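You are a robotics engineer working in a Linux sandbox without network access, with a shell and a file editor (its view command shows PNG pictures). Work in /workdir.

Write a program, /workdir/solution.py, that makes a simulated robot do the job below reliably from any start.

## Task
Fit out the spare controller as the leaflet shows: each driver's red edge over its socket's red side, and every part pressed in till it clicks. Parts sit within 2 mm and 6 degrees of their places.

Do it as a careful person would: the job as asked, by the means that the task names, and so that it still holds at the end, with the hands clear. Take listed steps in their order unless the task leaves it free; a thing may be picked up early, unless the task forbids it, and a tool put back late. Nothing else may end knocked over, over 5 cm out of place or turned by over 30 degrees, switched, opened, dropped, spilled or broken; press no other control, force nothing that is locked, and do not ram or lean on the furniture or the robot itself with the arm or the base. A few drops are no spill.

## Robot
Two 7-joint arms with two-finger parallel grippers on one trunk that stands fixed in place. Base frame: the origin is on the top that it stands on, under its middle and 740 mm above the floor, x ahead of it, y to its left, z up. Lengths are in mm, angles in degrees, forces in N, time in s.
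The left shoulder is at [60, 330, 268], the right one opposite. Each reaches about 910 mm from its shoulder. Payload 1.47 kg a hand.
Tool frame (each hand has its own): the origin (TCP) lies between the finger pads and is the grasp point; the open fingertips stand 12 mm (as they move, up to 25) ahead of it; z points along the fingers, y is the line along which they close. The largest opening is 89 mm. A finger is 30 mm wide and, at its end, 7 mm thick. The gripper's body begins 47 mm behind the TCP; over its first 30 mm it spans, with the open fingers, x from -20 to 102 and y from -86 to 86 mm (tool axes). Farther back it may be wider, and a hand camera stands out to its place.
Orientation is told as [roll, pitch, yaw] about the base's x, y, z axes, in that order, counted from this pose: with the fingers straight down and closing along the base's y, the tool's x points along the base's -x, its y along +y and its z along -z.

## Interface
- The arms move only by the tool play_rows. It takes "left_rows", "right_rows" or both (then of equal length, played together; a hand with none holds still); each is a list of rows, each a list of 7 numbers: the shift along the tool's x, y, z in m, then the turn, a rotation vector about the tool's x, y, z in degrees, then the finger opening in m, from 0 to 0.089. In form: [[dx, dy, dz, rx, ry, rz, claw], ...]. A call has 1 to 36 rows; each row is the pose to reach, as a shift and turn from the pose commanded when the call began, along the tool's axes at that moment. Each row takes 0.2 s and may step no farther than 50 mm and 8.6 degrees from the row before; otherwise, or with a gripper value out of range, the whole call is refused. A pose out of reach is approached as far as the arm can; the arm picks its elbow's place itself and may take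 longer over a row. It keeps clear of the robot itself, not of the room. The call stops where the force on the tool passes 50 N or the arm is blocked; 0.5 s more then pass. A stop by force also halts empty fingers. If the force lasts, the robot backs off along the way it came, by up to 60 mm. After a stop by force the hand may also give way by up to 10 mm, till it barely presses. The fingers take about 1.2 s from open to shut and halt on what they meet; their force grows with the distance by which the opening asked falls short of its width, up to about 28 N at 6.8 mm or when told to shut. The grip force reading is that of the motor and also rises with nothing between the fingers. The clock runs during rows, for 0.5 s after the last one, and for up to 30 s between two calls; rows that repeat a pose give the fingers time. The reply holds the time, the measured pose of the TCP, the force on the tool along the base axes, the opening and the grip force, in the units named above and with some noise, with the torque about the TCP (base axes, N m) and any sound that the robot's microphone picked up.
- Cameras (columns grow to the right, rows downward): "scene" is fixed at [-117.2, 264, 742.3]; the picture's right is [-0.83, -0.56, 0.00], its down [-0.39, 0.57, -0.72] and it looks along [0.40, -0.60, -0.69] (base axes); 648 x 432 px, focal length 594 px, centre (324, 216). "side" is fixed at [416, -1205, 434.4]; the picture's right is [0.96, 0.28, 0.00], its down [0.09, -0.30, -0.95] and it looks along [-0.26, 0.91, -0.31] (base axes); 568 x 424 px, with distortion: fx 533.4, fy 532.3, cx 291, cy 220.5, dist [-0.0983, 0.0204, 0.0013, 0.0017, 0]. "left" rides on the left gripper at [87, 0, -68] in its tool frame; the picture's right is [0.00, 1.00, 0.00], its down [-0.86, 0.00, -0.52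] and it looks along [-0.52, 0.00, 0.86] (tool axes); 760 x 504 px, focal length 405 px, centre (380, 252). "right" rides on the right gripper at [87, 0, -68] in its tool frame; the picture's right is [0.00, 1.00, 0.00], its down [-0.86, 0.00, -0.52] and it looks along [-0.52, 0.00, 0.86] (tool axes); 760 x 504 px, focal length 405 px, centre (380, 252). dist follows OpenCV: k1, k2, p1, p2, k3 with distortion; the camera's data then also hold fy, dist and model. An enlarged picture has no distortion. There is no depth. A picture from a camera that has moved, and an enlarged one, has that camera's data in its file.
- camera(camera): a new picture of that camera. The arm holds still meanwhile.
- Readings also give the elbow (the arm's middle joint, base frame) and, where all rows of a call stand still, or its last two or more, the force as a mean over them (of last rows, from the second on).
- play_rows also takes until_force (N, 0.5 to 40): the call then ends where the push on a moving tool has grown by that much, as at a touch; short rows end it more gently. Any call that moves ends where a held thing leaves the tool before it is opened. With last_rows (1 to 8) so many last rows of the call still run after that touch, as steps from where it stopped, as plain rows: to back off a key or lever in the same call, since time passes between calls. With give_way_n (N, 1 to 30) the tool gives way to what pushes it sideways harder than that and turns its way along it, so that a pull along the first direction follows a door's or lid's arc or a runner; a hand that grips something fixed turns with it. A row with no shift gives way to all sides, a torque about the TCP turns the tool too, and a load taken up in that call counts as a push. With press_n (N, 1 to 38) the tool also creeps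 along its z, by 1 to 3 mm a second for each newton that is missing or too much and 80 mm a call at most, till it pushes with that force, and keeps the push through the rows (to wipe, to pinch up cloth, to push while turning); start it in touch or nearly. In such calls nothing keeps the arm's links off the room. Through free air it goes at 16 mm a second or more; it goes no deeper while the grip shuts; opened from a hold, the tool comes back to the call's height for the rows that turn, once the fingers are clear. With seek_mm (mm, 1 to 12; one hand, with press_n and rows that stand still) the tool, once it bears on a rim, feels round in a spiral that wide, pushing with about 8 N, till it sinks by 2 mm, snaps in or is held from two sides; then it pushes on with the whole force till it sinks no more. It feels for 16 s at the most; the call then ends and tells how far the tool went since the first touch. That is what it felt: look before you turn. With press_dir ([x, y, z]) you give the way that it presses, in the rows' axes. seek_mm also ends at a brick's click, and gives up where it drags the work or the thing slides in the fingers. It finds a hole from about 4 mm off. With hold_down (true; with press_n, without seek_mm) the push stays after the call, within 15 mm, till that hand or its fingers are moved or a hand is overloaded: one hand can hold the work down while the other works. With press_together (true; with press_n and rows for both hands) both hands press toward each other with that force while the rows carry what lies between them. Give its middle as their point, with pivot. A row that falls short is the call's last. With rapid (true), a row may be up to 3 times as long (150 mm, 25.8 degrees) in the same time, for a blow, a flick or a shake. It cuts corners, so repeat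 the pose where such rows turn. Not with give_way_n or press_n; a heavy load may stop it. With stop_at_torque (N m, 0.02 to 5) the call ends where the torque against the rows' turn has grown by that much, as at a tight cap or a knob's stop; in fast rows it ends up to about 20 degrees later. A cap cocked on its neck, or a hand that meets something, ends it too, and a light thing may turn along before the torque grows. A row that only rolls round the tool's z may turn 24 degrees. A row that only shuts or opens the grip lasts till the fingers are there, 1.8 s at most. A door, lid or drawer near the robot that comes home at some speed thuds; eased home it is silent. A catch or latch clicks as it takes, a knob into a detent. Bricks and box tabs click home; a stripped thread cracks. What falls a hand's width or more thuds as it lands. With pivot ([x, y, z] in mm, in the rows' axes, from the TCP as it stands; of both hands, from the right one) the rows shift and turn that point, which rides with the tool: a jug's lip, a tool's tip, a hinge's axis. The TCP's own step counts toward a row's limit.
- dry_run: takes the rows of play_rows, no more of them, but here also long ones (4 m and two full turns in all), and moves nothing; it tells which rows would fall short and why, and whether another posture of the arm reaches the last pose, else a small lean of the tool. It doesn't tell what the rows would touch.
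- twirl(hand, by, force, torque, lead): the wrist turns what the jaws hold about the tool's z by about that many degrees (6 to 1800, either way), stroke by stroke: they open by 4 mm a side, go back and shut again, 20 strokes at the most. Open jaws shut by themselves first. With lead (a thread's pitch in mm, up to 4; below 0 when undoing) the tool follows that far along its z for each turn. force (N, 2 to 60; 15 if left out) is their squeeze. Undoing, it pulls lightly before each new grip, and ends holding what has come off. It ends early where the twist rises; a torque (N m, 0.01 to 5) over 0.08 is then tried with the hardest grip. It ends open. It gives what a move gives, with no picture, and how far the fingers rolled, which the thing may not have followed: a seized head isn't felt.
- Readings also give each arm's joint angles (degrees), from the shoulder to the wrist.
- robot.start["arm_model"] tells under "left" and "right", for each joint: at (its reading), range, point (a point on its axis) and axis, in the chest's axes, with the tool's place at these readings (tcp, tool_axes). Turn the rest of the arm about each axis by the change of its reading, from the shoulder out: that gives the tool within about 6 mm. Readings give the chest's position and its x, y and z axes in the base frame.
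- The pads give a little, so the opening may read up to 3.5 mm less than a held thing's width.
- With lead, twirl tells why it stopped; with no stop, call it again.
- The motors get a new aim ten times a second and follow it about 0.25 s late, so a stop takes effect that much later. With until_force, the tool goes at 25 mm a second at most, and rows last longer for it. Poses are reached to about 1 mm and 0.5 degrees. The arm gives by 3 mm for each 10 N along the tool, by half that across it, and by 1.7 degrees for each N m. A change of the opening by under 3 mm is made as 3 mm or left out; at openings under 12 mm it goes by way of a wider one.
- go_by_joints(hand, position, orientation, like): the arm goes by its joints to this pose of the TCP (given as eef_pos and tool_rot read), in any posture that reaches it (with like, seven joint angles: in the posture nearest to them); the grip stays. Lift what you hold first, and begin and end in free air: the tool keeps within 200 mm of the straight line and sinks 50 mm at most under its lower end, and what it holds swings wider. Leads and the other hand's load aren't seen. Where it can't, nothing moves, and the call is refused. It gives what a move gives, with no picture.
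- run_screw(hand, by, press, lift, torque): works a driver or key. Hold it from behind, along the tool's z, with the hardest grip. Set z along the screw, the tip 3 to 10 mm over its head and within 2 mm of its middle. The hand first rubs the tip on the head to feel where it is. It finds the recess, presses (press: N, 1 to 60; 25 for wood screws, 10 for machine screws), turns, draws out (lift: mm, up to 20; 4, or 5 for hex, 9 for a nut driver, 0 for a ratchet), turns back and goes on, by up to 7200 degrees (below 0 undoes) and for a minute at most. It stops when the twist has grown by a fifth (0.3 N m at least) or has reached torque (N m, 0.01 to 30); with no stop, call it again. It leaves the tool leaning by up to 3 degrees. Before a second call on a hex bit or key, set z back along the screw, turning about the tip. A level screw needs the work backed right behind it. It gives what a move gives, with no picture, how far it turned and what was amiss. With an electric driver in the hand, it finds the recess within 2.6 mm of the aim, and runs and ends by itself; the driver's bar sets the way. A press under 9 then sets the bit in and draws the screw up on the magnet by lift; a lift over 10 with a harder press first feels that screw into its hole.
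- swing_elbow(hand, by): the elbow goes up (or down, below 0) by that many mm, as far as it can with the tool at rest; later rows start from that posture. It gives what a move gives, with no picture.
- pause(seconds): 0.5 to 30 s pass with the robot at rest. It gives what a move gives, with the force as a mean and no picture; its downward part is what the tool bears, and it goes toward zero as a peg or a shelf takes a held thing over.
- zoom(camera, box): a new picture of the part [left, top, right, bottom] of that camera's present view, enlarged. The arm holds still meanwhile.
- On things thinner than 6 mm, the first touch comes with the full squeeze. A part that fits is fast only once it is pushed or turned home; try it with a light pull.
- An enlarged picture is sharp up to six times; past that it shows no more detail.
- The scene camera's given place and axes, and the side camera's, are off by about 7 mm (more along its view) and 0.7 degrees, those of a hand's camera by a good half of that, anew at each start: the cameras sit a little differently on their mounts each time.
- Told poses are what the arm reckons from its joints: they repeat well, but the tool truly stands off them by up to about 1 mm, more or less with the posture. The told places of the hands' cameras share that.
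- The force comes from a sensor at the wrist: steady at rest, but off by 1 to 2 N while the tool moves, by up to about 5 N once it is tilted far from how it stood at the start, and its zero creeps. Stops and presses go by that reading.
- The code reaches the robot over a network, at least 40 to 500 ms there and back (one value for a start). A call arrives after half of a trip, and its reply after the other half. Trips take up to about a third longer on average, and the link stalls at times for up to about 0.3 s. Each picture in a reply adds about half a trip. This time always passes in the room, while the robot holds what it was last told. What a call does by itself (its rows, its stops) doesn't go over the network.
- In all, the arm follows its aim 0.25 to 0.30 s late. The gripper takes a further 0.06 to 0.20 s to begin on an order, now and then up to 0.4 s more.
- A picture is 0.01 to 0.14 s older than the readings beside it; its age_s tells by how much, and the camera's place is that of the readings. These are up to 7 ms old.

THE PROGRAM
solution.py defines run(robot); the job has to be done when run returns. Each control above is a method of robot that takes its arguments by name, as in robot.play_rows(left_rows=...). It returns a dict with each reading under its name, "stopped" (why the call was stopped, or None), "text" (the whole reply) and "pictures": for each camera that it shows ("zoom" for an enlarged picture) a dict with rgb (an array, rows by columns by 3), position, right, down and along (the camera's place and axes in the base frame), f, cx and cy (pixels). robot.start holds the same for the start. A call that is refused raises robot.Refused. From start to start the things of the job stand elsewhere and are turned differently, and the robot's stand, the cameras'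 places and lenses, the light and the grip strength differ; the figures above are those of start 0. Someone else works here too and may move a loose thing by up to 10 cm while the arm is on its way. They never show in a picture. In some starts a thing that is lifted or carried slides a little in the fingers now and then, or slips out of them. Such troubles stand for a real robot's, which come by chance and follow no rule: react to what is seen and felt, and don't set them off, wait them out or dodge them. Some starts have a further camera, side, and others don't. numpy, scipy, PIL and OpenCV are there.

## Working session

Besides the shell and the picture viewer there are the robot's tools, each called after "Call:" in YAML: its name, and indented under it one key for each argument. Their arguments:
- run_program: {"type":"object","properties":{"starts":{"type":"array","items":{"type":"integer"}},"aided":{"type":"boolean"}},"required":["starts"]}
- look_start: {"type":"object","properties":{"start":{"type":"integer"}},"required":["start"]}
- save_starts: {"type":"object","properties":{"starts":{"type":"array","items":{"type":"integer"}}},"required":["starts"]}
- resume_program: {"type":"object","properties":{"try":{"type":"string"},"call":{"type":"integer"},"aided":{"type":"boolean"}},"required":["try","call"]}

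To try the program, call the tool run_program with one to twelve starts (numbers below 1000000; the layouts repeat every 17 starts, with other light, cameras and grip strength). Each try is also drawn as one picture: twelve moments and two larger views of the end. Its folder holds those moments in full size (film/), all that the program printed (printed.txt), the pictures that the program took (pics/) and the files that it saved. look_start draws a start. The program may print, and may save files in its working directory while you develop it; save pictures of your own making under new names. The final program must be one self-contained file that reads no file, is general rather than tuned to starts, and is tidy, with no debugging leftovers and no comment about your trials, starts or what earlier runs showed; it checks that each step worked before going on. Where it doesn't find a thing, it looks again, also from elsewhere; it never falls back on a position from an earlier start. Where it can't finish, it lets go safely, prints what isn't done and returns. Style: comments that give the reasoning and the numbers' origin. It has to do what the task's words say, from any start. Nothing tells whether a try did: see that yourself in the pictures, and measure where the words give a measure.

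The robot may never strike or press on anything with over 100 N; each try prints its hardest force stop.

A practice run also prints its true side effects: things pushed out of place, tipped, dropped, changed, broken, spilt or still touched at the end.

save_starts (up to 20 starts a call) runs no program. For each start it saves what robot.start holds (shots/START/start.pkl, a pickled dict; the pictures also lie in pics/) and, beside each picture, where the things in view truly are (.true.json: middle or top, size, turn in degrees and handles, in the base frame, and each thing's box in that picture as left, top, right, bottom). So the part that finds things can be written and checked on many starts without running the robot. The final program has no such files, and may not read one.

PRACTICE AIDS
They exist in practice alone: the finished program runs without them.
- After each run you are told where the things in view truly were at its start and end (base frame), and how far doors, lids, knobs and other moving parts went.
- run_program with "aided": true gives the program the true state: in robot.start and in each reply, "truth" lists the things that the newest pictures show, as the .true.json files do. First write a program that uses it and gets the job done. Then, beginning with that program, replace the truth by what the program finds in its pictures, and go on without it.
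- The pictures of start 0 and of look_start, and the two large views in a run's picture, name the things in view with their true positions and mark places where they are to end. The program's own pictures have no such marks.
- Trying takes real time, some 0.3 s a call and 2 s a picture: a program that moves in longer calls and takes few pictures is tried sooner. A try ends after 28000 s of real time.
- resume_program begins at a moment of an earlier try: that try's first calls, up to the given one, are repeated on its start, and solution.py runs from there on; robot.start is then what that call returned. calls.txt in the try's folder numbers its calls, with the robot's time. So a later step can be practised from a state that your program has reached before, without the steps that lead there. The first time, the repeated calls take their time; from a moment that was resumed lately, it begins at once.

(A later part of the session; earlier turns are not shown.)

```bash
cd /workdir && wc -l src/* && cat src/10_geometry.py src/20_shapes.py src/25_models.py
```

```text
   67 src/10_geometry.py
   80 src/20_shapes.py
   54 src/25_models.py
  216 src/30_fitting.py
  196 src/40_hand.py
   61 src/50_parts.py
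   58 src/60_search.py
  284 src/70_job.py
 1016 total
import itertools

import cv2
import numpy as np
from scipy.optimize import least_squares
from scipy.spatial.transform import Rotation

# ---------------------------------------------------------------- geometry
# Poses are 4 x 4 matrices in the base frame; lengths are mm, angles degrees.

TOOL_DOWN = np.diag([-1.0, 1.0, -1.0])  # the tool's axes at roll = pitch = yaw = 0


def pose(position=(0, 0, 0), rotation=np.eye(3)):
    matrix = np.eye(4)
    matrix[:3, :3], matrix[:3, 3] = rotation, position
    return matrix


def turn(x=0.0, y=0.0, z=0.0):
    """Rotation matrix of a rotation vector."""
    return Rotation.from_rotvec([x, y, z], degrees=True).as_matrix()


def turn_of(rotation):
    return Rotation.from_matrix(rotation[:3, :3]).as_rotvec(degrees=True)


def nudge(six):
    """Pose of a shift and a rotation vector."""
    return pose(six[:3], turn(*six[3:6]))


def inverse(matrix):
    return pose(-matrix[:3, :3].T @ matrix[:3, 3], matrix[:3, :3].T)


def apply(matrix, points):
    return np.asarray(points, float) @ matrix[:3, :3].T + matrix[:3, 3]


def shifted(matrix, by):
    return pose(matrix[:3, 3] + by, matrix[:3, :3])


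def tool_pose(position, rpy):
    return pose(position, Rotation.from_euler("xyz", rpy, degrees=True).as_matrix() @ TOOL_DOWN)


def tool_rpy(matrix):
    return Rotation.from_matrix(matrix[:3, :3] @ TOOL_DOWN).as_euler("xyz", degrees=True)


def yaw_of(matrix):
    """Heading of a pose's y axis, counted from the base's y."""
    return np.degrees(np.arctan2(-matrix[0, 1], matrix[1, 1]))


def wrap(angle, period=360.0):
    return (angle + period / 2) % period - period / 2


def gap(a, b):
    """Distance and angle between two poses."""
    return np.linalg.norm(a[:3, 3] - b[:3, 3]), np.linalg.norm(turn_of(a[:3, :3].T @ b[:3, :3]))


# ---------------------------------------------------------------- shapes
# Every thing is a set of boxes, measured from close pictures of it.

PAINT = {  # rough RGB of an upward face; only the direction of a difference is used
    "red": (205, 45, 40), "blue": (35, 95, 200), "gold": (205, 140, 35), "yellow": (220, 180, 30),
    "orange": (230, 120, 40), "white": (225, 220, 205), "cream": (200, 192, 160),
    "black": (55, 53, 52), "hole": (14, 12, 12), "green": (45, 100, 60), "grey": (135, 133, 138),
    "brass": (215, 140, 60), "steel": (170, 170, 170), "pink": (220, 150, 155),
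    "stand": (200, 192, 188), "finger": (36, 34, 32),
}
SIDE_SHADE = 0.6  # light comes from above, so upright faces are darker


def box(paint, x, y, z, at=(0, 0), radius=0.0):
    """A box of width x and y about `at`, spanning the heights z, its edges rounded by `radius`."""
    return (at[0] - x / 2, at[1] - y / 2, z[0]), (at[0] + x / 2, at[1] + y / 2, z[1]), paint, radius


def opening(x, y, z, at):
    """A hole in a top face, as a dark film on it."""
    return box("hole", x, y, (z, z + 0.01), at)


class Shape:
    """Boxes in a thing's own frame, with sample points along their edges."""

    def __init__(self, boxes, spacing=1.0):
        self.low = np.array([b[0] for b in boxes], float)
        self.high = np.array([b[1] for b in boxes], float)
        self.paints = np.array([b[2] for b in boxes])
        self.colours = np.array([PAINT[b[2]] for b in boxes], float)
        self.radii = np.array([b[3] for b in boxes], float)
        rows = []
        for index, size in enumerate(self.high - self.low):
            for axis in np.flatnonzero(size > 0.3):
                straight = size[axis] - 2 * self.radii[index]
                count = int(np.clip(round(straight / spacing), 1, 24))
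                others = [a for a in range(3) if a != axis]
                for corner in itertools.product(*[(0, 1) if size[a] > 0.3 else (1,) for a in others]):
                    for step in range(count):
                        share = np.zeros(3)
                        share[others] = corner
                        share[axis] = (self.radii[index] + (step + 0.5) * straight / count) / size[axis]
                        rows.append((index, axis, straight / count / 2, *share))
        rows = np.array(rows)
        self.owner, self.half, self.share = rows[:, 0].astype(int), rows[:, 2], rows[:, 3:]
        self.tangents = np.eye(3)[rows[:, 1].astype(int)]
        self.points = self.low[self.owner] + self.share * (self.high - self.low)[self.owner]
        self.corners = np.array(list(itertools.product(*zip(self.low.min(0), self.high.max(0)))))
        self.middle = self.corners.mean(0)

    def seen_from(self, eye, index):
        """Where these samples appear: a rounded edge shows inside its sharp one, by how much depends on the view."""
        tangents, points = self.tangents[index], self.points[index]
        outward, to_eye = (2 * self.share[index] - 1) * (1 - tangents), eye - points
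        grazing = np.cross(tangents, to_eye)
        grazing *= np.sign((grazing * outward).sum(1, keepdims=True)) / np.linalg.norm(grazing, axis=1, keepdims=True)
        outline = (outward * to_eye > 0).sum(1, keepdims=True) == 1
        return points + self.radii[self.owner[index], None] * (np.where(outline, grazing, outward / 2 ** 0.5) - outward)

    def cast(self, place, origin, rays):
        """Where rays first meet the shape: distance (inf for a miss), box and the face's normal."""
        start = apply(inverse(place), origin)
        local = rays @ place[:3, :3]
        local = np.where(np.abs(local) < 1e-9, 1e-9, local)
        enter = np.full((len(rays), len(self.low)), -np.inf)
        leave = -enter
        axis = np.zeros(enter.shape, int)
        for a in range(3):
            one = (self.low[:, a] - start[a]) / local[:, a:a + 1]
            two = (self.high[:, a] - start[a]) / local[:, a:a + 1]
            near = np.minimum(one, two)
            axis[near > enter] = a
            enter, leave = np.maximum(enter, near), np.minimum(leave, np.maximum(one, two))
        enter[(enter > leave) | (enter < 0)] = np.inf
        first = enter.argmin(1)
        each = np.arange(len(rays))
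        return enter[each, first], first, place[:3, :3].T[axis[each, first]]


SOCKET_PITCH = 29.0
PIN_ROWS, PIN_PITCH = 6.35, 2.4
BOARD_LEVEL = 20.0  # the sockets' tops above the table


def board_boxes():
    """Origin: the top of the middle driver socket; y runs toward socket X, the red sides' way."""
    pcb = -8.45
    boxes = [box("green", 114, 150, (pcb - 0.01, pcb), (-28, 0))]
    for y in np.arange(-2, 3) * SOCKET_PITCH:
        boxes.append(box("black", 24.9, 6.1, (pcb, 0), (0, y)))
        for side, paint in ((1, "red"), (-1, "black")):
            boxes.append(box(paint, 24.9, 6.65, (pcb, 0), (0, y + side * PIN_ROWS)))
            boxes += [opening(1.53, 1.82, 0, (x, y + side * PIN_ROWS)) for x in (np.arange(8) - 3.5) * PIN_PITCH]
    for y in (62, 24, -14):
        boxes.append(box("black", 9.1, 23, (pcb, 0.5), (-56, y)))
        boxes += [opening(2.1, 6.3, 0.5, (-56, y + side * 4.65)) for side in (-1, 1)]
    boxes.append(box("cream", 19.1, 24.1, (pcb, 0.5), (-56, -54)))
    for side in (-1, 1):
        boxes.append(opening(7.5, 2.1, 0.5, (-56, -54 + side * 6)))
        boxes.append(box("grey", 29, 13.1, (-14, 0.5), (0, side * 86)))
        boxes.append(opening(21.6, 5.6, 0.5, (0, side * 86)))
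    return boxes


# A loose part's origin is the middle of the face it sits on when home; its axes are then the board's.

def driver_boxes(paint):
    boxes = [box("white", 20.4, 13, (2.5, 4.05), (0, -1.35)), box("red", 20.4, 2.7, (2.5, 4.05), (0, 6.5)),
             box(paint, 14.9, 9.9, (4.05, 6.0))]
    boxes += [box(paint, 1.04, 9.9, (6.0, 16.85), (x, 0)) for x in np.linspace(-6.93, 6.93, 6)]
    for side, header in ((1, "red"), (-1, "black")):
        boxes.append(box(header, 20.1, 2.94, (0, 2.5), (0, side * PIN_ROWS)))
        boxes += [box("brass", 0.68, 0.68, (-6.05, 0), (x, side * PIN_ROWS)) for x in (np.arange(8) - 3.5) * PIN_PITCH]
    return boxes


def fuse_boxes(paint):
    boxes = [box(paint, 4.24, 18.66, (0, 10.65), radius=0.5), box(paint, 5.38, 19.24, (10.65, 12.45), radius=0.3)]
    return boxes + [box("steel", 0.8, 5.2, (-6.5, 0), (0, side * 4.65)) for side in (-1, 1)]


def relay_boxes():
    boxes = [box("black", 15.73, 21.76, (0.15, 24.9), radius=0.85)]
    return boxes + [box("brass", 6.3, 0.8, (-7.3, 0.15), (0, side * 6)) for side in (-1, 1)]


def bridge_boxes():
    boxes = [box("orange", 42, 184, (22, 24.8)), box("black", 40, 40, (24.8, 36.75))]
    for side in (-1, 1):
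        boxes += [box("orange", 27.8, 6.8, (0, 22), (0, side * 86)), box("orange", 19.8, 4.8, (-7, 0), (0, side * 86))]
    return boxes
```

```bash
cd /workdir && cat src/30_fitting.py src/40_hand.py
```

```text
# ---------------------------------------------------------------- pictures and model fitting

class View:
    """A picture of the hand's camera, which stands at `place` (x right, y down, z along the view)."""

    def __init__(self, picture, place):
        self.rgb = np.ascontiguousarray(picture["rgb"][..., :3])
        self.f = float(picture["f"])
        # Pixel centres lie at whole numbers here, at halves in the camera's data.
        self.centre = np.array([picture["cx"], picture["cy"]], float) - 0.5
        if np.any(picture.get("dist", 0)):
            told, ideal = (np.array([[self.f, 0, self.centre[0]], [0, fy, self.centre[1]], [0, 0, 1]])
                           for fy in (picture.get("fy", self.f), self.f))
            self.rgb = cv2.undistort(self.rgb, told, np.array(picture["dist"], float), None, ideal)
        self.size = np.array(self.rgb.shape[1::-1])
        self.smooth = cv2.GaussianBlur(self.rgb.astype(np.float32), (0, 0), 0.8)
        self.place = place

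    @property
    def eye(self):
        return self.place[:3, 3]

    def project(self, points):
        local = (np.asarray(points, float) - self.eye) @ self.place[:3, :3]
        return local[..., :2] / np.maximum(local[..., 2:], 1.0) * self.f + self.centre

    def scale(self, points):
        """Pixels to the mm at these points."""
        return self.f / np.maximum((np.asarray(points, float) - self.eye) @ self.place[:3, 2], 1.0)

    def rays(self, pixels):
        flat = (np.asarray(pixels, float) - self.centre) / self.f
        rays = np.concatenate([flat, np.ones(flat.shape[:-1] + (1,))], -1) @ self.place[:3, :3].T
        return rays / np.linalg.norm(rays, axis=-1, keepdims=True)

    def on_level(self, pixels, z):
        rays = self.rays(pixels)
        return self.eye + rays * (z - self.eye[2]) / np.minimum(rays[..., 2:], -1e-3)

    def inside(self, pixels, margin=0):
        return np.all((pixels >= margin) & (pixels <= self.size - 1 - margin), axis=-1)

    def colours(self, pixels):
        flat = pixels.reshape(len(pixels), -1, 2).astype(np.float32)
        found = cv2.remap(self.smooth, flat, None, cv2.INTER_LINEAR, borderMode=cv2.BORDER_REPLICATE)
        return found.reshape(pixels.shape[:-1] + (3,))


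class Edges:
    """The edge samples of a shape that a view should show, with the colour step expected at each.

    `around` lists (shape, pose) of things that may hide it or lie behind it."""

    def __init__(self, view, shape, place, around=()):
        points = apply(place, shape.points)
        pixels = view.project(points)
        along = view.project(points + shape.tangents @ place[:3, :3].T * 0.1) - pixels
        length = np.linalg.norm(along, axis=1)
        scale = view.scale(points)
        index = np.flatnonzero(view.inside(pixels, 4) & (length > 0.03 * scale))
        normals = along[index, ::-1] * [-1, 1] / length[index, None]
        distance = np.linalg.norm(points[index] - view.eye, axis=1)
        sides = [self._beside(view, pixels[index] + normals * s * 0.04 * scale[index, None], shape, place, around)
                 for s in (-1, 1)]
        (far_a, colour_a), (far_b, colour_b) = sides
        step = np.where((np.isfinite(far_a) & np.isfinite(far_b))[:, None], colour_b - colour_a, np.nan)
        strength = np.linalg.norm(step, axis=1)
        keep = (np.abs(np.minimum(far_a, far_b) - distance) < 0.35) & ~(strength < 15)
        self.index, self.normals = index[keep], normals[keep]
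        self.points = shape.seen_from(apply(inverse(place), view.eye), self.index)
        self.pixels, self.scale = view.project(apply(place, self.points)), scale[self.index]
        self.reach = shape.half[self.index] * length[self.index] * 10
        # A step between two faces of one paint has no sure sign, nor has one to an unknown ground.
        hue_a, hue_b = (c / np.linalg.norm(c, axis=1, keepdims=True) for c in (colour_a, colour_b))
        ratio = np.abs(np.log(colour_a.sum(1) / colour_b.sum(1)))
        sure = np.isfinite(strength) & ((np.linalg.norm(hue_a - hue_b, axis=1) > 0.2) | (ratio > 0.7))
        self.sure = sure[keep]
        self.step = np.where(sure[:, None], step / np.maximum(strength, 1)[:, None], 0)[keep]

    @staticmethod
    def _beside(view, pixels, shape, place, around):
        rays = view.rays(pixels)
        far, colour = np.full(len(rays), np.inf), np.ones((len(rays), 3))
        for other, at in [(shape, place), *around]:
            distance, first, normal = other.cast(at, view.eye, rays)
            shade = SIDE_SHADE + (1 - SIDE_SHADE) * np.abs(normal[:, 2:])
            nearer = distance < far
            far[nearer], colour[nearer] = distance[nearer], (other.colours[first] * shade)[nearer]
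        return far, colour

    def response(self, change, level):
        """How much like the expected edge a colour change is, from 0 to 1.

        It counts relative to the brightness, so that edges between dark faces count too."""
        extra = (slice(None),) + (None,) * (change.ndim - 2)
        signed = np.maximum((change * self.step[extra]).sum(-1), 0)
        size = np.where(self.sure[extra], signed, np.linalg.norm(change, axis=-1)) / (level + 40)
        return size / (size + 0.15)

    def match(self, view, within):
        """The nearest good edge along each normal within so many mm: offsets in pixels, and weights."""
        span = np.maximum(within * self.scale, 1.5)
        half = int(np.ceil(span.max())) + 2
        offsets = np.arange(-half - 1, half + 2.0)
        along = self.normals[:, ::-1] * [1, -1] * self.reach[:, None]
        line = self.pixels[:, None] + offsets[:, None] * self.normals[:, None]
        profile = np.mean([view.colours(line + along[:, None] * s) for s in (-0.7, -0.35, 0, 0.35, 0.7)], axis=0)
        change = profile[:, 2:] - profile[:, :-2]
        response = self.response(change, profile[:, 1:-1].mean(-1))
        slope = np.linalg.norm(change, axis=-1)
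        offsets = offsets[2:-2]
        peak = (slope[:, 1:-1] >= slope[:, 2:]) & (slope[:, 1:-1] > slope[:, :-2])
        worth = response[:, 1:-1] * peak * np.exp(-(offsets / span[:, None]) ** 2) * (np.abs(offsets) <= span[:, None])
        best = worth.argmax(1)
        each = np.arange(len(best))
        before, top, after = (slope[each, best + k] for k in range(3))
        fraction = 0.5 * (before - after) / np.minimum(before - 2 * top + after, -1e-6)
        weight = np.where(worth[each, best] > 0.1, response[each, best + 1], 0)
        return offsets[best] + np.clip(fraction, -0.5, 0.5), weight


def misfit(view, edges, points, offsets):
    """Distances in mm from the projected samples to the edges found."""
    moved = ((view.project(points) - edges.pixels) * edges.normals).sum(1)
    return (moved - offsets) / edges.scale


def support(views, shape, place, around=()):
    """Share of the expected edges that the views show where they should be."""
    total = count = 0
    for view in views:
        edges = Edges(view, shape, place, around)
        if len(edges.index):
            offsets, weight = edges.match(view, 0.4)
            slack = np.maximum(0.25 * edges.scale, 1.0)
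            total += (np.minimum(weight / 0.5, 1) * np.exp(-(offsets / slack) ** 2)).sum()
            count += len(weight)
    return total / max(count, 20)


def refine(views, shape, place, spread, axes=np.eye(3), around=(), steps=(1.0, 0.6, 0.4, 0.3), expected=None):
    """Fit a pose to the edges in the views.

    `spread` is how far it may lie from `expected` (the first guess if left out), as three shifts
    and three turns along `axes`; `steps` are the shrinking search widths in mm."""
    expected = place if expected is None else expected
    frame = pose(apply(expected, shape.middle), axes)
    local = inverse(frame) @ expected
    spread = np.asarray(spread, float)
    offset = inverse(frame) @ place @ inverse(local)
    six = np.r_[offset[:3, 3], turn_of(offset)]
    for within in steps:
        place = frame @ nudge(six) @ local
        found = []
        for view in views:
            edges = Edges(view, shape, place, around)
            if len(edges.index):
                found.append((view, edges, *edges.match(view, within)))
        if not found:
            break
        weight = np.concatenate([item[3] for item in found])

        def errors(six):
            at = frame @ nudge(six) @ local
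            return np.concatenate([misfit(view, edges, apply(at, edges.points), offsets)
                                   for view, edges, offsets, _ in found])

        for _ in range(4):
            error = errors(six)
            slopes = np.array([(errors(six + d) - error) / 0.01 for d in np.eye(6) * 0.01]).T
            # Samples along one edge err together, so each counts as good to 0.3 mm only.
            trust = weight / (1 + (error / (0.25 * within)) ** 2) / 0.3 ** 2
            six = six - np.linalg.solve(slopes.T @ (slopes * trust[:, None]) + np.diag(spread ** -2),
                                        slopes.T @ (trust * error) + six / spread ** 2)
    return frame @ nudge(six) @ local


def sweep(view, shape, guesses, radius, grain, directions, around=(), keep=5):
    """Slide each guessed pose by up to `radius` mm along two directions, in steps of `grain`; the best results."""
    scale = view.scale(apply(guesses[0], shape.middle))
    shrink = min(1.0, 1 / (grain * scale))
    small = cv2.resize(view.rgb, None, fx=shrink, fy=shrink, interpolation=cv2.INTER_AREA).astype(np.float32)
    small = cv2.GaussianBlur(small, (0, 0), 0.9)
    across, down = (cv2.Sobel(small, -1, *d, ksize=1) for d in ((1, 0), (0, 1)))
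    half = int(np.ceil(radius * scale * shrink))
    stack = np.pad(np.dstack([across, down, small.mean(-1)]), ((half + 2,) * 2, (half + 2,) * 2, (0, 0)))
    windows = np.lib.stride_tricks.sliding_window_view(stack, (2 * half + 1,) * 2, axis=(0, 1))
    results = []
    for guess in guesses:
        edges = Edges(view, shape, guess, around)
        if len(edges.index) < 15:
            continue
        columns, rows = np.clip(np.round((edges.pixels + 0.5) * shrink - 0.5), 0, np.array(small.shape[1::-1]) - 1).astype(int).T + 2
        patch = np.moveaxis(windows[rows, columns], 1, -1)
        normals = edges.normals.astype(np.float32)[:, None, None]
        change = patch[..., :3] * normals[..., :1] + patch[..., 3:6] * normals[..., 1:]
        score = edges.response(change, patch[..., 6]).mean(0).astype(np.float32)
        middle = apply(guess, shape.middle)
        slopes = (view.project(middle + directions) - view.project(middle)).T
        for row, column in np.argwhere((score == cv2.dilate(score, np.ones((5, 5)))) & (score > 0.9 * score.max())):
            amounts = np.linalg.lstsq(slopes, (np.array([column, row]) - half) / shrink, rcond=None)[0]
            results.append((score[row, column], shifted(guess, amounts @ directions)))
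    results.sort(key=lambda result: -result[0])
    return [place for _, place in results[:keep]]


def locate(view, shape, guesses, radius, spread, axes=np.eye(3), around=()):
    """The best fit within `radius` mm of the guesses, along the first two of `axes`: pose and support."""
    best = guesses[0], 0.0
    grain = max(0.3, radius / 14)
    for start in sweep(view, shape, guesses, radius, grain, axes.T[:2], around):
        place = refine([view], shape, start, spread, axes, around, steps=np.geomspace(2.5 * grain, 0.3, 6))
        best = max(best, (place, support([view], shape, place, around)), key=lambda result: result[1])
    return best


# ---------------------------------------------------------------- the hand

class Trouble(Exception):
    """A step did not work; the message says what was seen or felt."""


def upright(x, y, z, yaw=180.0):
    """A tool pose with the fingers down. At a yaw of 180 the camera is on the side away from the robot's column."""
    return tool_pose([x, y, z], [0, 0, yaw])


HUB = upright(260, -330, 330)  # free air in front of the right shoulder, higher than the leaflet
CLEAR_LEVEL = 56.0  # 10 mm above the tallest thing in the way, the fitted relay; carried low, a part can't fall far
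# Joint angles at the hub. With the wrist flipped (first two) the hand comes 100 mm nearer to the robot's column.
POSTURES = ([95, -30, -80, 150, 125, -45, -110], [-95, -30, 80, 150, -125, -45, 110], [-70, -74, 29, 139, 30, 111, -50])


def fingertips(opening):
    """How far the tips stand ahead of the TCP: 55 mm links swing them from 12 (open) to 25 mm."""
    return np.sqrt(55.0 ** 2 - (opening / 2 - 9.0) ** 2) - 30.0


def finger_shape(opening):
    """Pad, plate and rib of each finger, in the tool frame."""
    layers = (29.5, 0, 2.3, (-38.1, -1)), (30.5, 2.3, 7.2, (-39.1, -1.6)), (18, 7.2, 13.4, (-75, -12))
    return Shape([box("finger", width, outer - inner, fingertips(opening) + np.array(heights),
                      (0, side * (opening + inner + outer) / 2))
                  for side in (-1, 1) for width, inner, outer, heights in layers])


def between(a, b, share):
    return pose(a[:3, 3] + share * (b[:3, 3] - a[:3, 3]), a[:3, :3] @ turn(*share * turn_of(inverse(a) @ b)))


def raised(place, level):
    return shifted(place, [0, 0, max(level - place[2, 3], 0)])


class Hand:
    """The right hand and its camera.

    Each arrival scatters by about 0.25 mm and 0.25 degrees round the commanded pose. So moves start from
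    the commanded pose (`aim`); chasing the measured one (`pose`) would add one scatter to the next."""

    def __init__(self, robot):
        self.robot = robot
        self.clicks = 0
        self.release()
        self.read(robot.start)
        self.aim, self.opening = self.pose, min(self.width, 89.0)
        told = robot.start["pictures"]["right"]
        axes = Rotation.from_matrix(np.array([told["right"], told["down"], told["along"]]).T).as_matrix()
        self.lens = View(told, pose(told["position"], axes))
        self.lens_on_tool = inverse(self.pose) @ self.lens.place

    def read(self, reply):
        self.pose = tool_pose(reply["right_eef_pos"], reply["right_tool_rot"])
        self.width = reply["right_width"]
        self.force = np.array(reply["right_contact_force"])
        self.clicks += any(word in str(reply.get("heard")) for word in ("snap", "click"))
        return reply

    # Moving

    def rows(self, places):
        offsets = [inverse(self.aim) @ place for place in places]
        return [[*map(float, o[:3, 3] / 1000), *map(float, turn_of(o)), self.opening / 1000] for o in offsets]

    def play(self, places, **options):
        reply = self.read(self.robot.play_rows(right_rows=self.rows(places), **options))
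        if "now the measured one" in str(reply["stopped"]):
            self.aim = self.pose
        elif reply["stopped"]:
            # The commanded pose stays on the rows' line, as far along as the tool got.
            line = [between(a, b, s) for a, b in zip([self.aim, *places], places) for s in np.linspace(0, 1, 11)]
            self.aim = min(line, key=lambda place: sum(gap(place, self.pose)))
        else:
            self.aim = places[-1]
        return reply

    def move(self, *targets, stride=40.0, **options):
        """Along straight lines through the targets, `stride` mm a row. Tells whether it got there unstopped."""
        places = []
        for a, b in zip([self.aim, *targets], targets):
            distance, angle = gap(a, b)
            count = int(max(distance / stride, angle / 7.5)) + 1
            places += [between(a, b, step / count) for step in range(1, count + 1)]
        for first in range(0, len(places), 22):  # 22 rows turn by less than half a circle
            stopped = self.play(places[first:first + 22], **options)["stopped"]
            if stopped:
                break
        distance, angle = gap(self.aim, self.pose)
        self.aim = shifted(self.aim, (self.pose - self.aim)[:3, 3] * (1 if distance > 2.5 else 0.25))
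        if angle > 0.6:
            self.aim = pose(self.aim[:3, 3], self.pose[:3, :3])
        self.check_hold()
        return not stopped

    def check_hold(self):
        if self.holding and self.width < self.holding - 4:
            self.release()
            raise Trouble("it slipped out of the fingers")

    def release(self):
        """Note that the fingers are empty. `holding` is the width of what they hold, `hang` how far it reaches down."""
        self.holding, self.hang = 0.0, 30.0

    def push(self, way, step, limit, zero, rock=0.0):
        """Press on along `way` till the force is `limit` N above `zero`, or something clicks.

        The arm gives 3 mm for each 10 N, so steps set the force more finely than a stop that comes 0.25 s late.
        Under load it also strays sideways; each step yields to most of that side force (1.5 mm for 10 N).
        Rocking by so many mm works legs off the sloping mouth of a hole, where friction alone would hold them."""
        clicks = self.clicks
        for _ in range(int((0.3 * limit + 8) / step)):
            load = self.force - zero
            if -load @ way >= limit or self.clicks > clicks:
                break
            target = shifted(self.aim, way * step + 0.1 * (load - way * (load @ way)))
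            ring = [shifted(target, rock * turn(z=angle)[:, 0]) for angle in range(0, 360, 60) if rock]
            self.play([*ring, target, target])

    def jaws(self, opening):
        self.opening = float(opening)
        self.release()
        self.play([self.aim])

    def reaches(self, *places):
        return "every row is in reach" in self.robot.dry_run(right_rows=self.rows(places))["text"]

    def take_posture(self, posture):
        try:
            self.read(self.robot.go_by_joints(hand="right", position=HUB[:3, 3].tolist(),
                                              orientation=tool_rpy(HUB).tolist(), like=posture))
        except self.robot.Refused:
            return
        self.aim = self.pose
        self.check_hold()

    def travel(self, *choices):
        """Go up, across and down to the first pose of a choice, all of whose poses are in reach. Tells which.

        Where none is, the arm tries again from the hub, in one posture after another."""
        for posture in (None, *POSTURES):
            if posture:
                self.retire()
                self.take_posture(posture)
            for index, places in enumerate(choices):
                level = max(CLEAR_LEVEL + self.hang, min(self.aim[2, 3], places[0][2, 3]))
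                route = raised(self.aim, level), raised(places[0], level), places[0]
                if self.reaches(*route, *places[1:]):
                    if not self.move(*route, stride=20.0 if self.holding else 40.0):
                        raise Trouble("the arm was stopped on its way")
                    return index
        raise Trouble("it is out of reach")

    def retire(self):
        self.move(raised(self.aim, CLEAR_LEVEL + self.hang + 20), pose(HUB[:3, 3], self.aim[:3, :3]))

    # Looking

    def fingers(self):
        return finger_shape(self.width), self.pose

    def look(self):
        picture = self.robot.camera(camera="right")["pictures"]["right"]
        return View(picture, self.pose @ self.lens_on_tool)

    def zoom(self, points, margin):
        """An enlarged picture that holds these points and so many mm around them."""
        self.lens.place = self.pose @ self.lens_on_tool
        pixels, room = self.lens.project(points), margin * self.lens.scale(points)[:, None]
        low, high = (pixels - room).min(0), (pixels + room).max(0)
        half = self.lens.size / 2 * np.clip(((high - low) / self.lens.size).max(), 1 / 6, 1)
        middle = np.clip((low + high) / 2, half, self.lens.size - half)
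        reply = self.robot.zoom(camera="right", box=[float(v) for v in (*(middle - half), *(middle + half))])
        return View(reply["pictures"]["zoom"], self.lens.place)

    def calibrate(self):
        """The camera sits about 4 mm and 0.4 degrees off its told place. The open fingers in its picture show how."""
        view = self.look()
        shape, place = self.fingers()
        guesses = [shifted(place, view.place[:3, 2] * depth) for depth in range(-14, 15)]
        seen, score = locate(view, shape, guesses, 10, [4, 4, 4, 0.2, 0.2, 0.2], view.place[:3, :3])
        if score > 0.4:
            self.lens_on_tool = inverse(seen) @ view.place
        return score > 0.4

    def level(self, flat):
        """Take out the camera's tilt, given the seen pose of something that lies level. Tells its true pose."""
        tilt = np.cross(flat[:3, 2], [0, 0, 1])
        about_tool = pose(self.pose[:3, 3], turn(*np.degrees(tilt))) @ pose(-self.pose[:3, 3])
        self.lens_on_tool = inverse(self.pose) @ about_tool @ self.pose @ self.lens_on_tool
        return about_tool @ flat
```

```bash
cd /workdir && cat src/50_parts.py src/60_search.py
```

```text
# ---------------------------------------------------------------- the parts and the leaflet

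class Kind:
    """A kind of part, and how to handle it. Heights count from its origin.

    width  what the fingers close on, along its y
    bite   the fingertips' height in the grip; `back` shifts the grip along x, to let the camera see past the part
    aside  a shift along y that puts its legs on the rim of their holes
    level  its origin's height where it is laid out
    depth  how far a picture may overrule a known height: plain blocks look up to 2 mm nearer or farther than they are"""

    def __init__(self, name, boxes, paint, width, bite, aside, level, depth, back=0.0, period=180):
        self.name, self.shape, self.paint = name, Shape(boxes), paint
        self.width, self.bite, self.back, self.aside = width, bite, back, aside
        self.level, self.depth, self.period = level, depth, period
        # Blades stand in the slots of a stand, out of sight.
        self.loose = Shape([b for b in boxes if b[0][2] >= 0]) if depth < 1 else self.shape
        self.legs, self.top = -self.shape.low[:, 2].min(), self.shape.high[:, 2].max()

    def grip(self, lean=0.0):
        """The tool's pose in the part's frame; a leaning finger's low corner has to clear the part's own rim."""
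        tips = pose([self.back, 0, self.bite + 11 * abs(np.sin(np.radians(lean)))], turn(y=lean))
        return tips @ upright(0, 0, fingertips(self.width))


def driver(paint):
    return Kind(paint + " driver", driver_boxes(paint), paint, 9.9, 6.0, 2.2, 10.0, 3.0, period=360)


def fuse(paint):
    return Kind(paint + " fuse", fuse_boxes(paint), paint, 19.2, 3.5, 3.3, 12.7, 0.3)


BOARD = Shape(board_boxes())
BLUE_DRIVER, GOLD_DRIVER = driver("blue"), driver("gold")
RELAY = Kind("relay", relay_boxes(), "black", 22.0, 11.0, 2.5, 12.7, 0.3, back=-6.0)
BRIDGE = Kind("fan bridge", bridge_boxes(), "orange", 40.0, 27.0, 3.5, 7.0, 3.0)

# The leaflet's steps in their order: what goes where, in the board's frame.
LEAFLET = (
    (BLUE_DRIVER, "socket X", (0, 2 * SOCKET_PITCH, 0.2)),
    (BLUE_DRIVER, "socket Y", (0, SOCKET_PITCH, 0.2)),
    (BLUE_DRIVER, "socket Z", (0, 0, 0.2)),
    (GOLD_DRIVER, "socket E1", (0, -SOCKET_PITCH, 0.2)),
    (GOLD_DRIVER, "socket E2", (0, -2 * SOCKET_PITCH, 0.2)),
    (fuse("red"), "the 10 A holder", (-56, 62, 0.5)),
    (fuse("blue"), "the 15 A holder", (-56, 24, 0.5)),
    (fuse("yellow"), "the 20 A holder", (-56, -14, 0.5)),
    (RELAY, "its socket", (-56, -54, 0.85)),
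    (BRIDGE, "its posts", (0, 0, 1.0)),
)


class Part:
    def __init__(self, kind, where, seat):
        self.kind, self.shape = kind, kind.shape
        self.name, self.seat = f"{kind.name} in {where}", pose(seat)
        self.place = None  # where it was last seen lying loose
        self.home = False


# ---------------------------------------------------------------- finding things

WORK_AREA = (20, -760), (540, -10)  # the table within the right arm's reach, as corners in x and y
# The first lookout shows nearly all of it; the others show its ends, and things from another side.
LOOKOUTS = [upright(*place) for place in ((385, -380, 265), (350, -540, 220), (350, -210, 220), (440, -380, 290))]
# Hue (degrees), saturation and greatest brightness of each paint, with the table balanced to a white of 1.
COLOURS = {"blue": ((200, 245), (0.45, 1), 9), "gold": ((31, 46), (0.6, 1), 9), "yellow": ((44, 62), (0.55, 1), 9),
           "orange": ((17, 31), (0.62, 1), 9), "red": ((-12, 12), (0.5, 1), 9), "green": ((115, 175), (0.25, 1), 0.75),
           "black": ((-180, 180), (0, 0.3), 0.42)}


def patches(view, paint, level, least):
    """Patches of a paint of at least so many mm2, largest first, as rectangles on a level: middle, sides, yaw."""
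    rows, columns = np.indices(view.rgb.shape[:2])
    points = view.on_level(np.dstack([columns, rows]), level)
    table = np.all((points[..., :2] > WORK_AREA[0]) & (points[..., :2] < WORK_AREA[1]), axis=-1)
    bright = table & (view.smooth.sum(-1) > 0.6 * np.median(view.smooth[table].sum(-1)))
    balanced = view.smooth / np.median(view.smooth[bright], axis=0)
    hue, saturation, value = cv2.split(cv2.cvtColor(balanced.astype(np.float32), cv2.COLOR_RGB2HSV))
    hues, (palest, fullest), brightest = COLOURS[paint]
    mask = table & (np.abs(wrap(hue - np.mean(hues))) <= np.ptp(hues) / 2)
    mask &= (saturation >= palest) & (saturation <= fullest) & (value < brightest)
    count, labels = cv2.connectedComponents(cv2.morphologyEx(mask.astype(np.uint8), cv2.MORPH_CLOSE, np.ones((4, 4))))
    areas = np.bincount(labels.ravel(), view.scale(points).ravel() ** -2.0, count)
    found = []
    for label in sorted(np.flatnonzero(areas[1:] > least) + 1, key=lambda label: -areas[label]):
        middle, sides, yaw = cv2.minAreaRect(points[labels == label][:, :2].astype(np.float32))
        found.append((np.array([*middle, level]), sorted(sides), wrap(yaw + 90 * (sides[0] > sides[1]), 180)))
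    return found


def covers(shape, place, points, margin):
    """Whether any of the points lies within so many mm of a thing's outline on the table."""
    local = apply(inverse(place), points)[..., :2]
    return np.any(np.all((local > shape.corners[0, :2] - margin) & (local < shape.corners[-1, :2] + margin), axis=-1))


def board_guesses(view):
    """The circuit board is the largest green patch, 114 by 150 mm; its middle is 28 mm behind the sockets."""
    for middle, sides, yaw in patches(view, "green", BOARD_LEVEL - 8.5, 3000)[:1]:
        yield [pose(middle, turn(z=yaw + end + off)) @ pose([28, 0, 8.5]) for end in (0, 180) for off in (-2, 0, 2)]


def part_guesses(view, kind):
    """For each patch that could be such a part, the poses in which it might stand there."""
    if kind is BRIDGE:
        # The fan splits its orange top into halves that lie 112 mm apart.
        for (one, *_), (two, *_) in itertools.combinations(patches(view, "orange", kind.level + 24.8, 600), 2):
            if 80 < np.linalg.norm(one - two) < 130:
                yaw = np.degrees(np.arctan2(one[0] - two[0], two[1] - one[1]))
                yield [pose((one + two) / 2 - [0, 0, 24.8], turn(z=yaw + off)) for off in (-3, -1.5, 0, 1.5, 3)]
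        return
    rise = 0.6 * kind.top
    for middle, sides, _ in patches(view, kind.paint, kind.level + rise, 150 if kind is RELAY else 25):
        if sides[1] < (70 if kind is RELAY else 45) and sides[0] > (10 if kind is RELAY else 2):
            yield [pose(middle - [0, 0, rise], turn(z=yaw)) for yaw in np.arange(-90, kind.period - 90, 10)]
```

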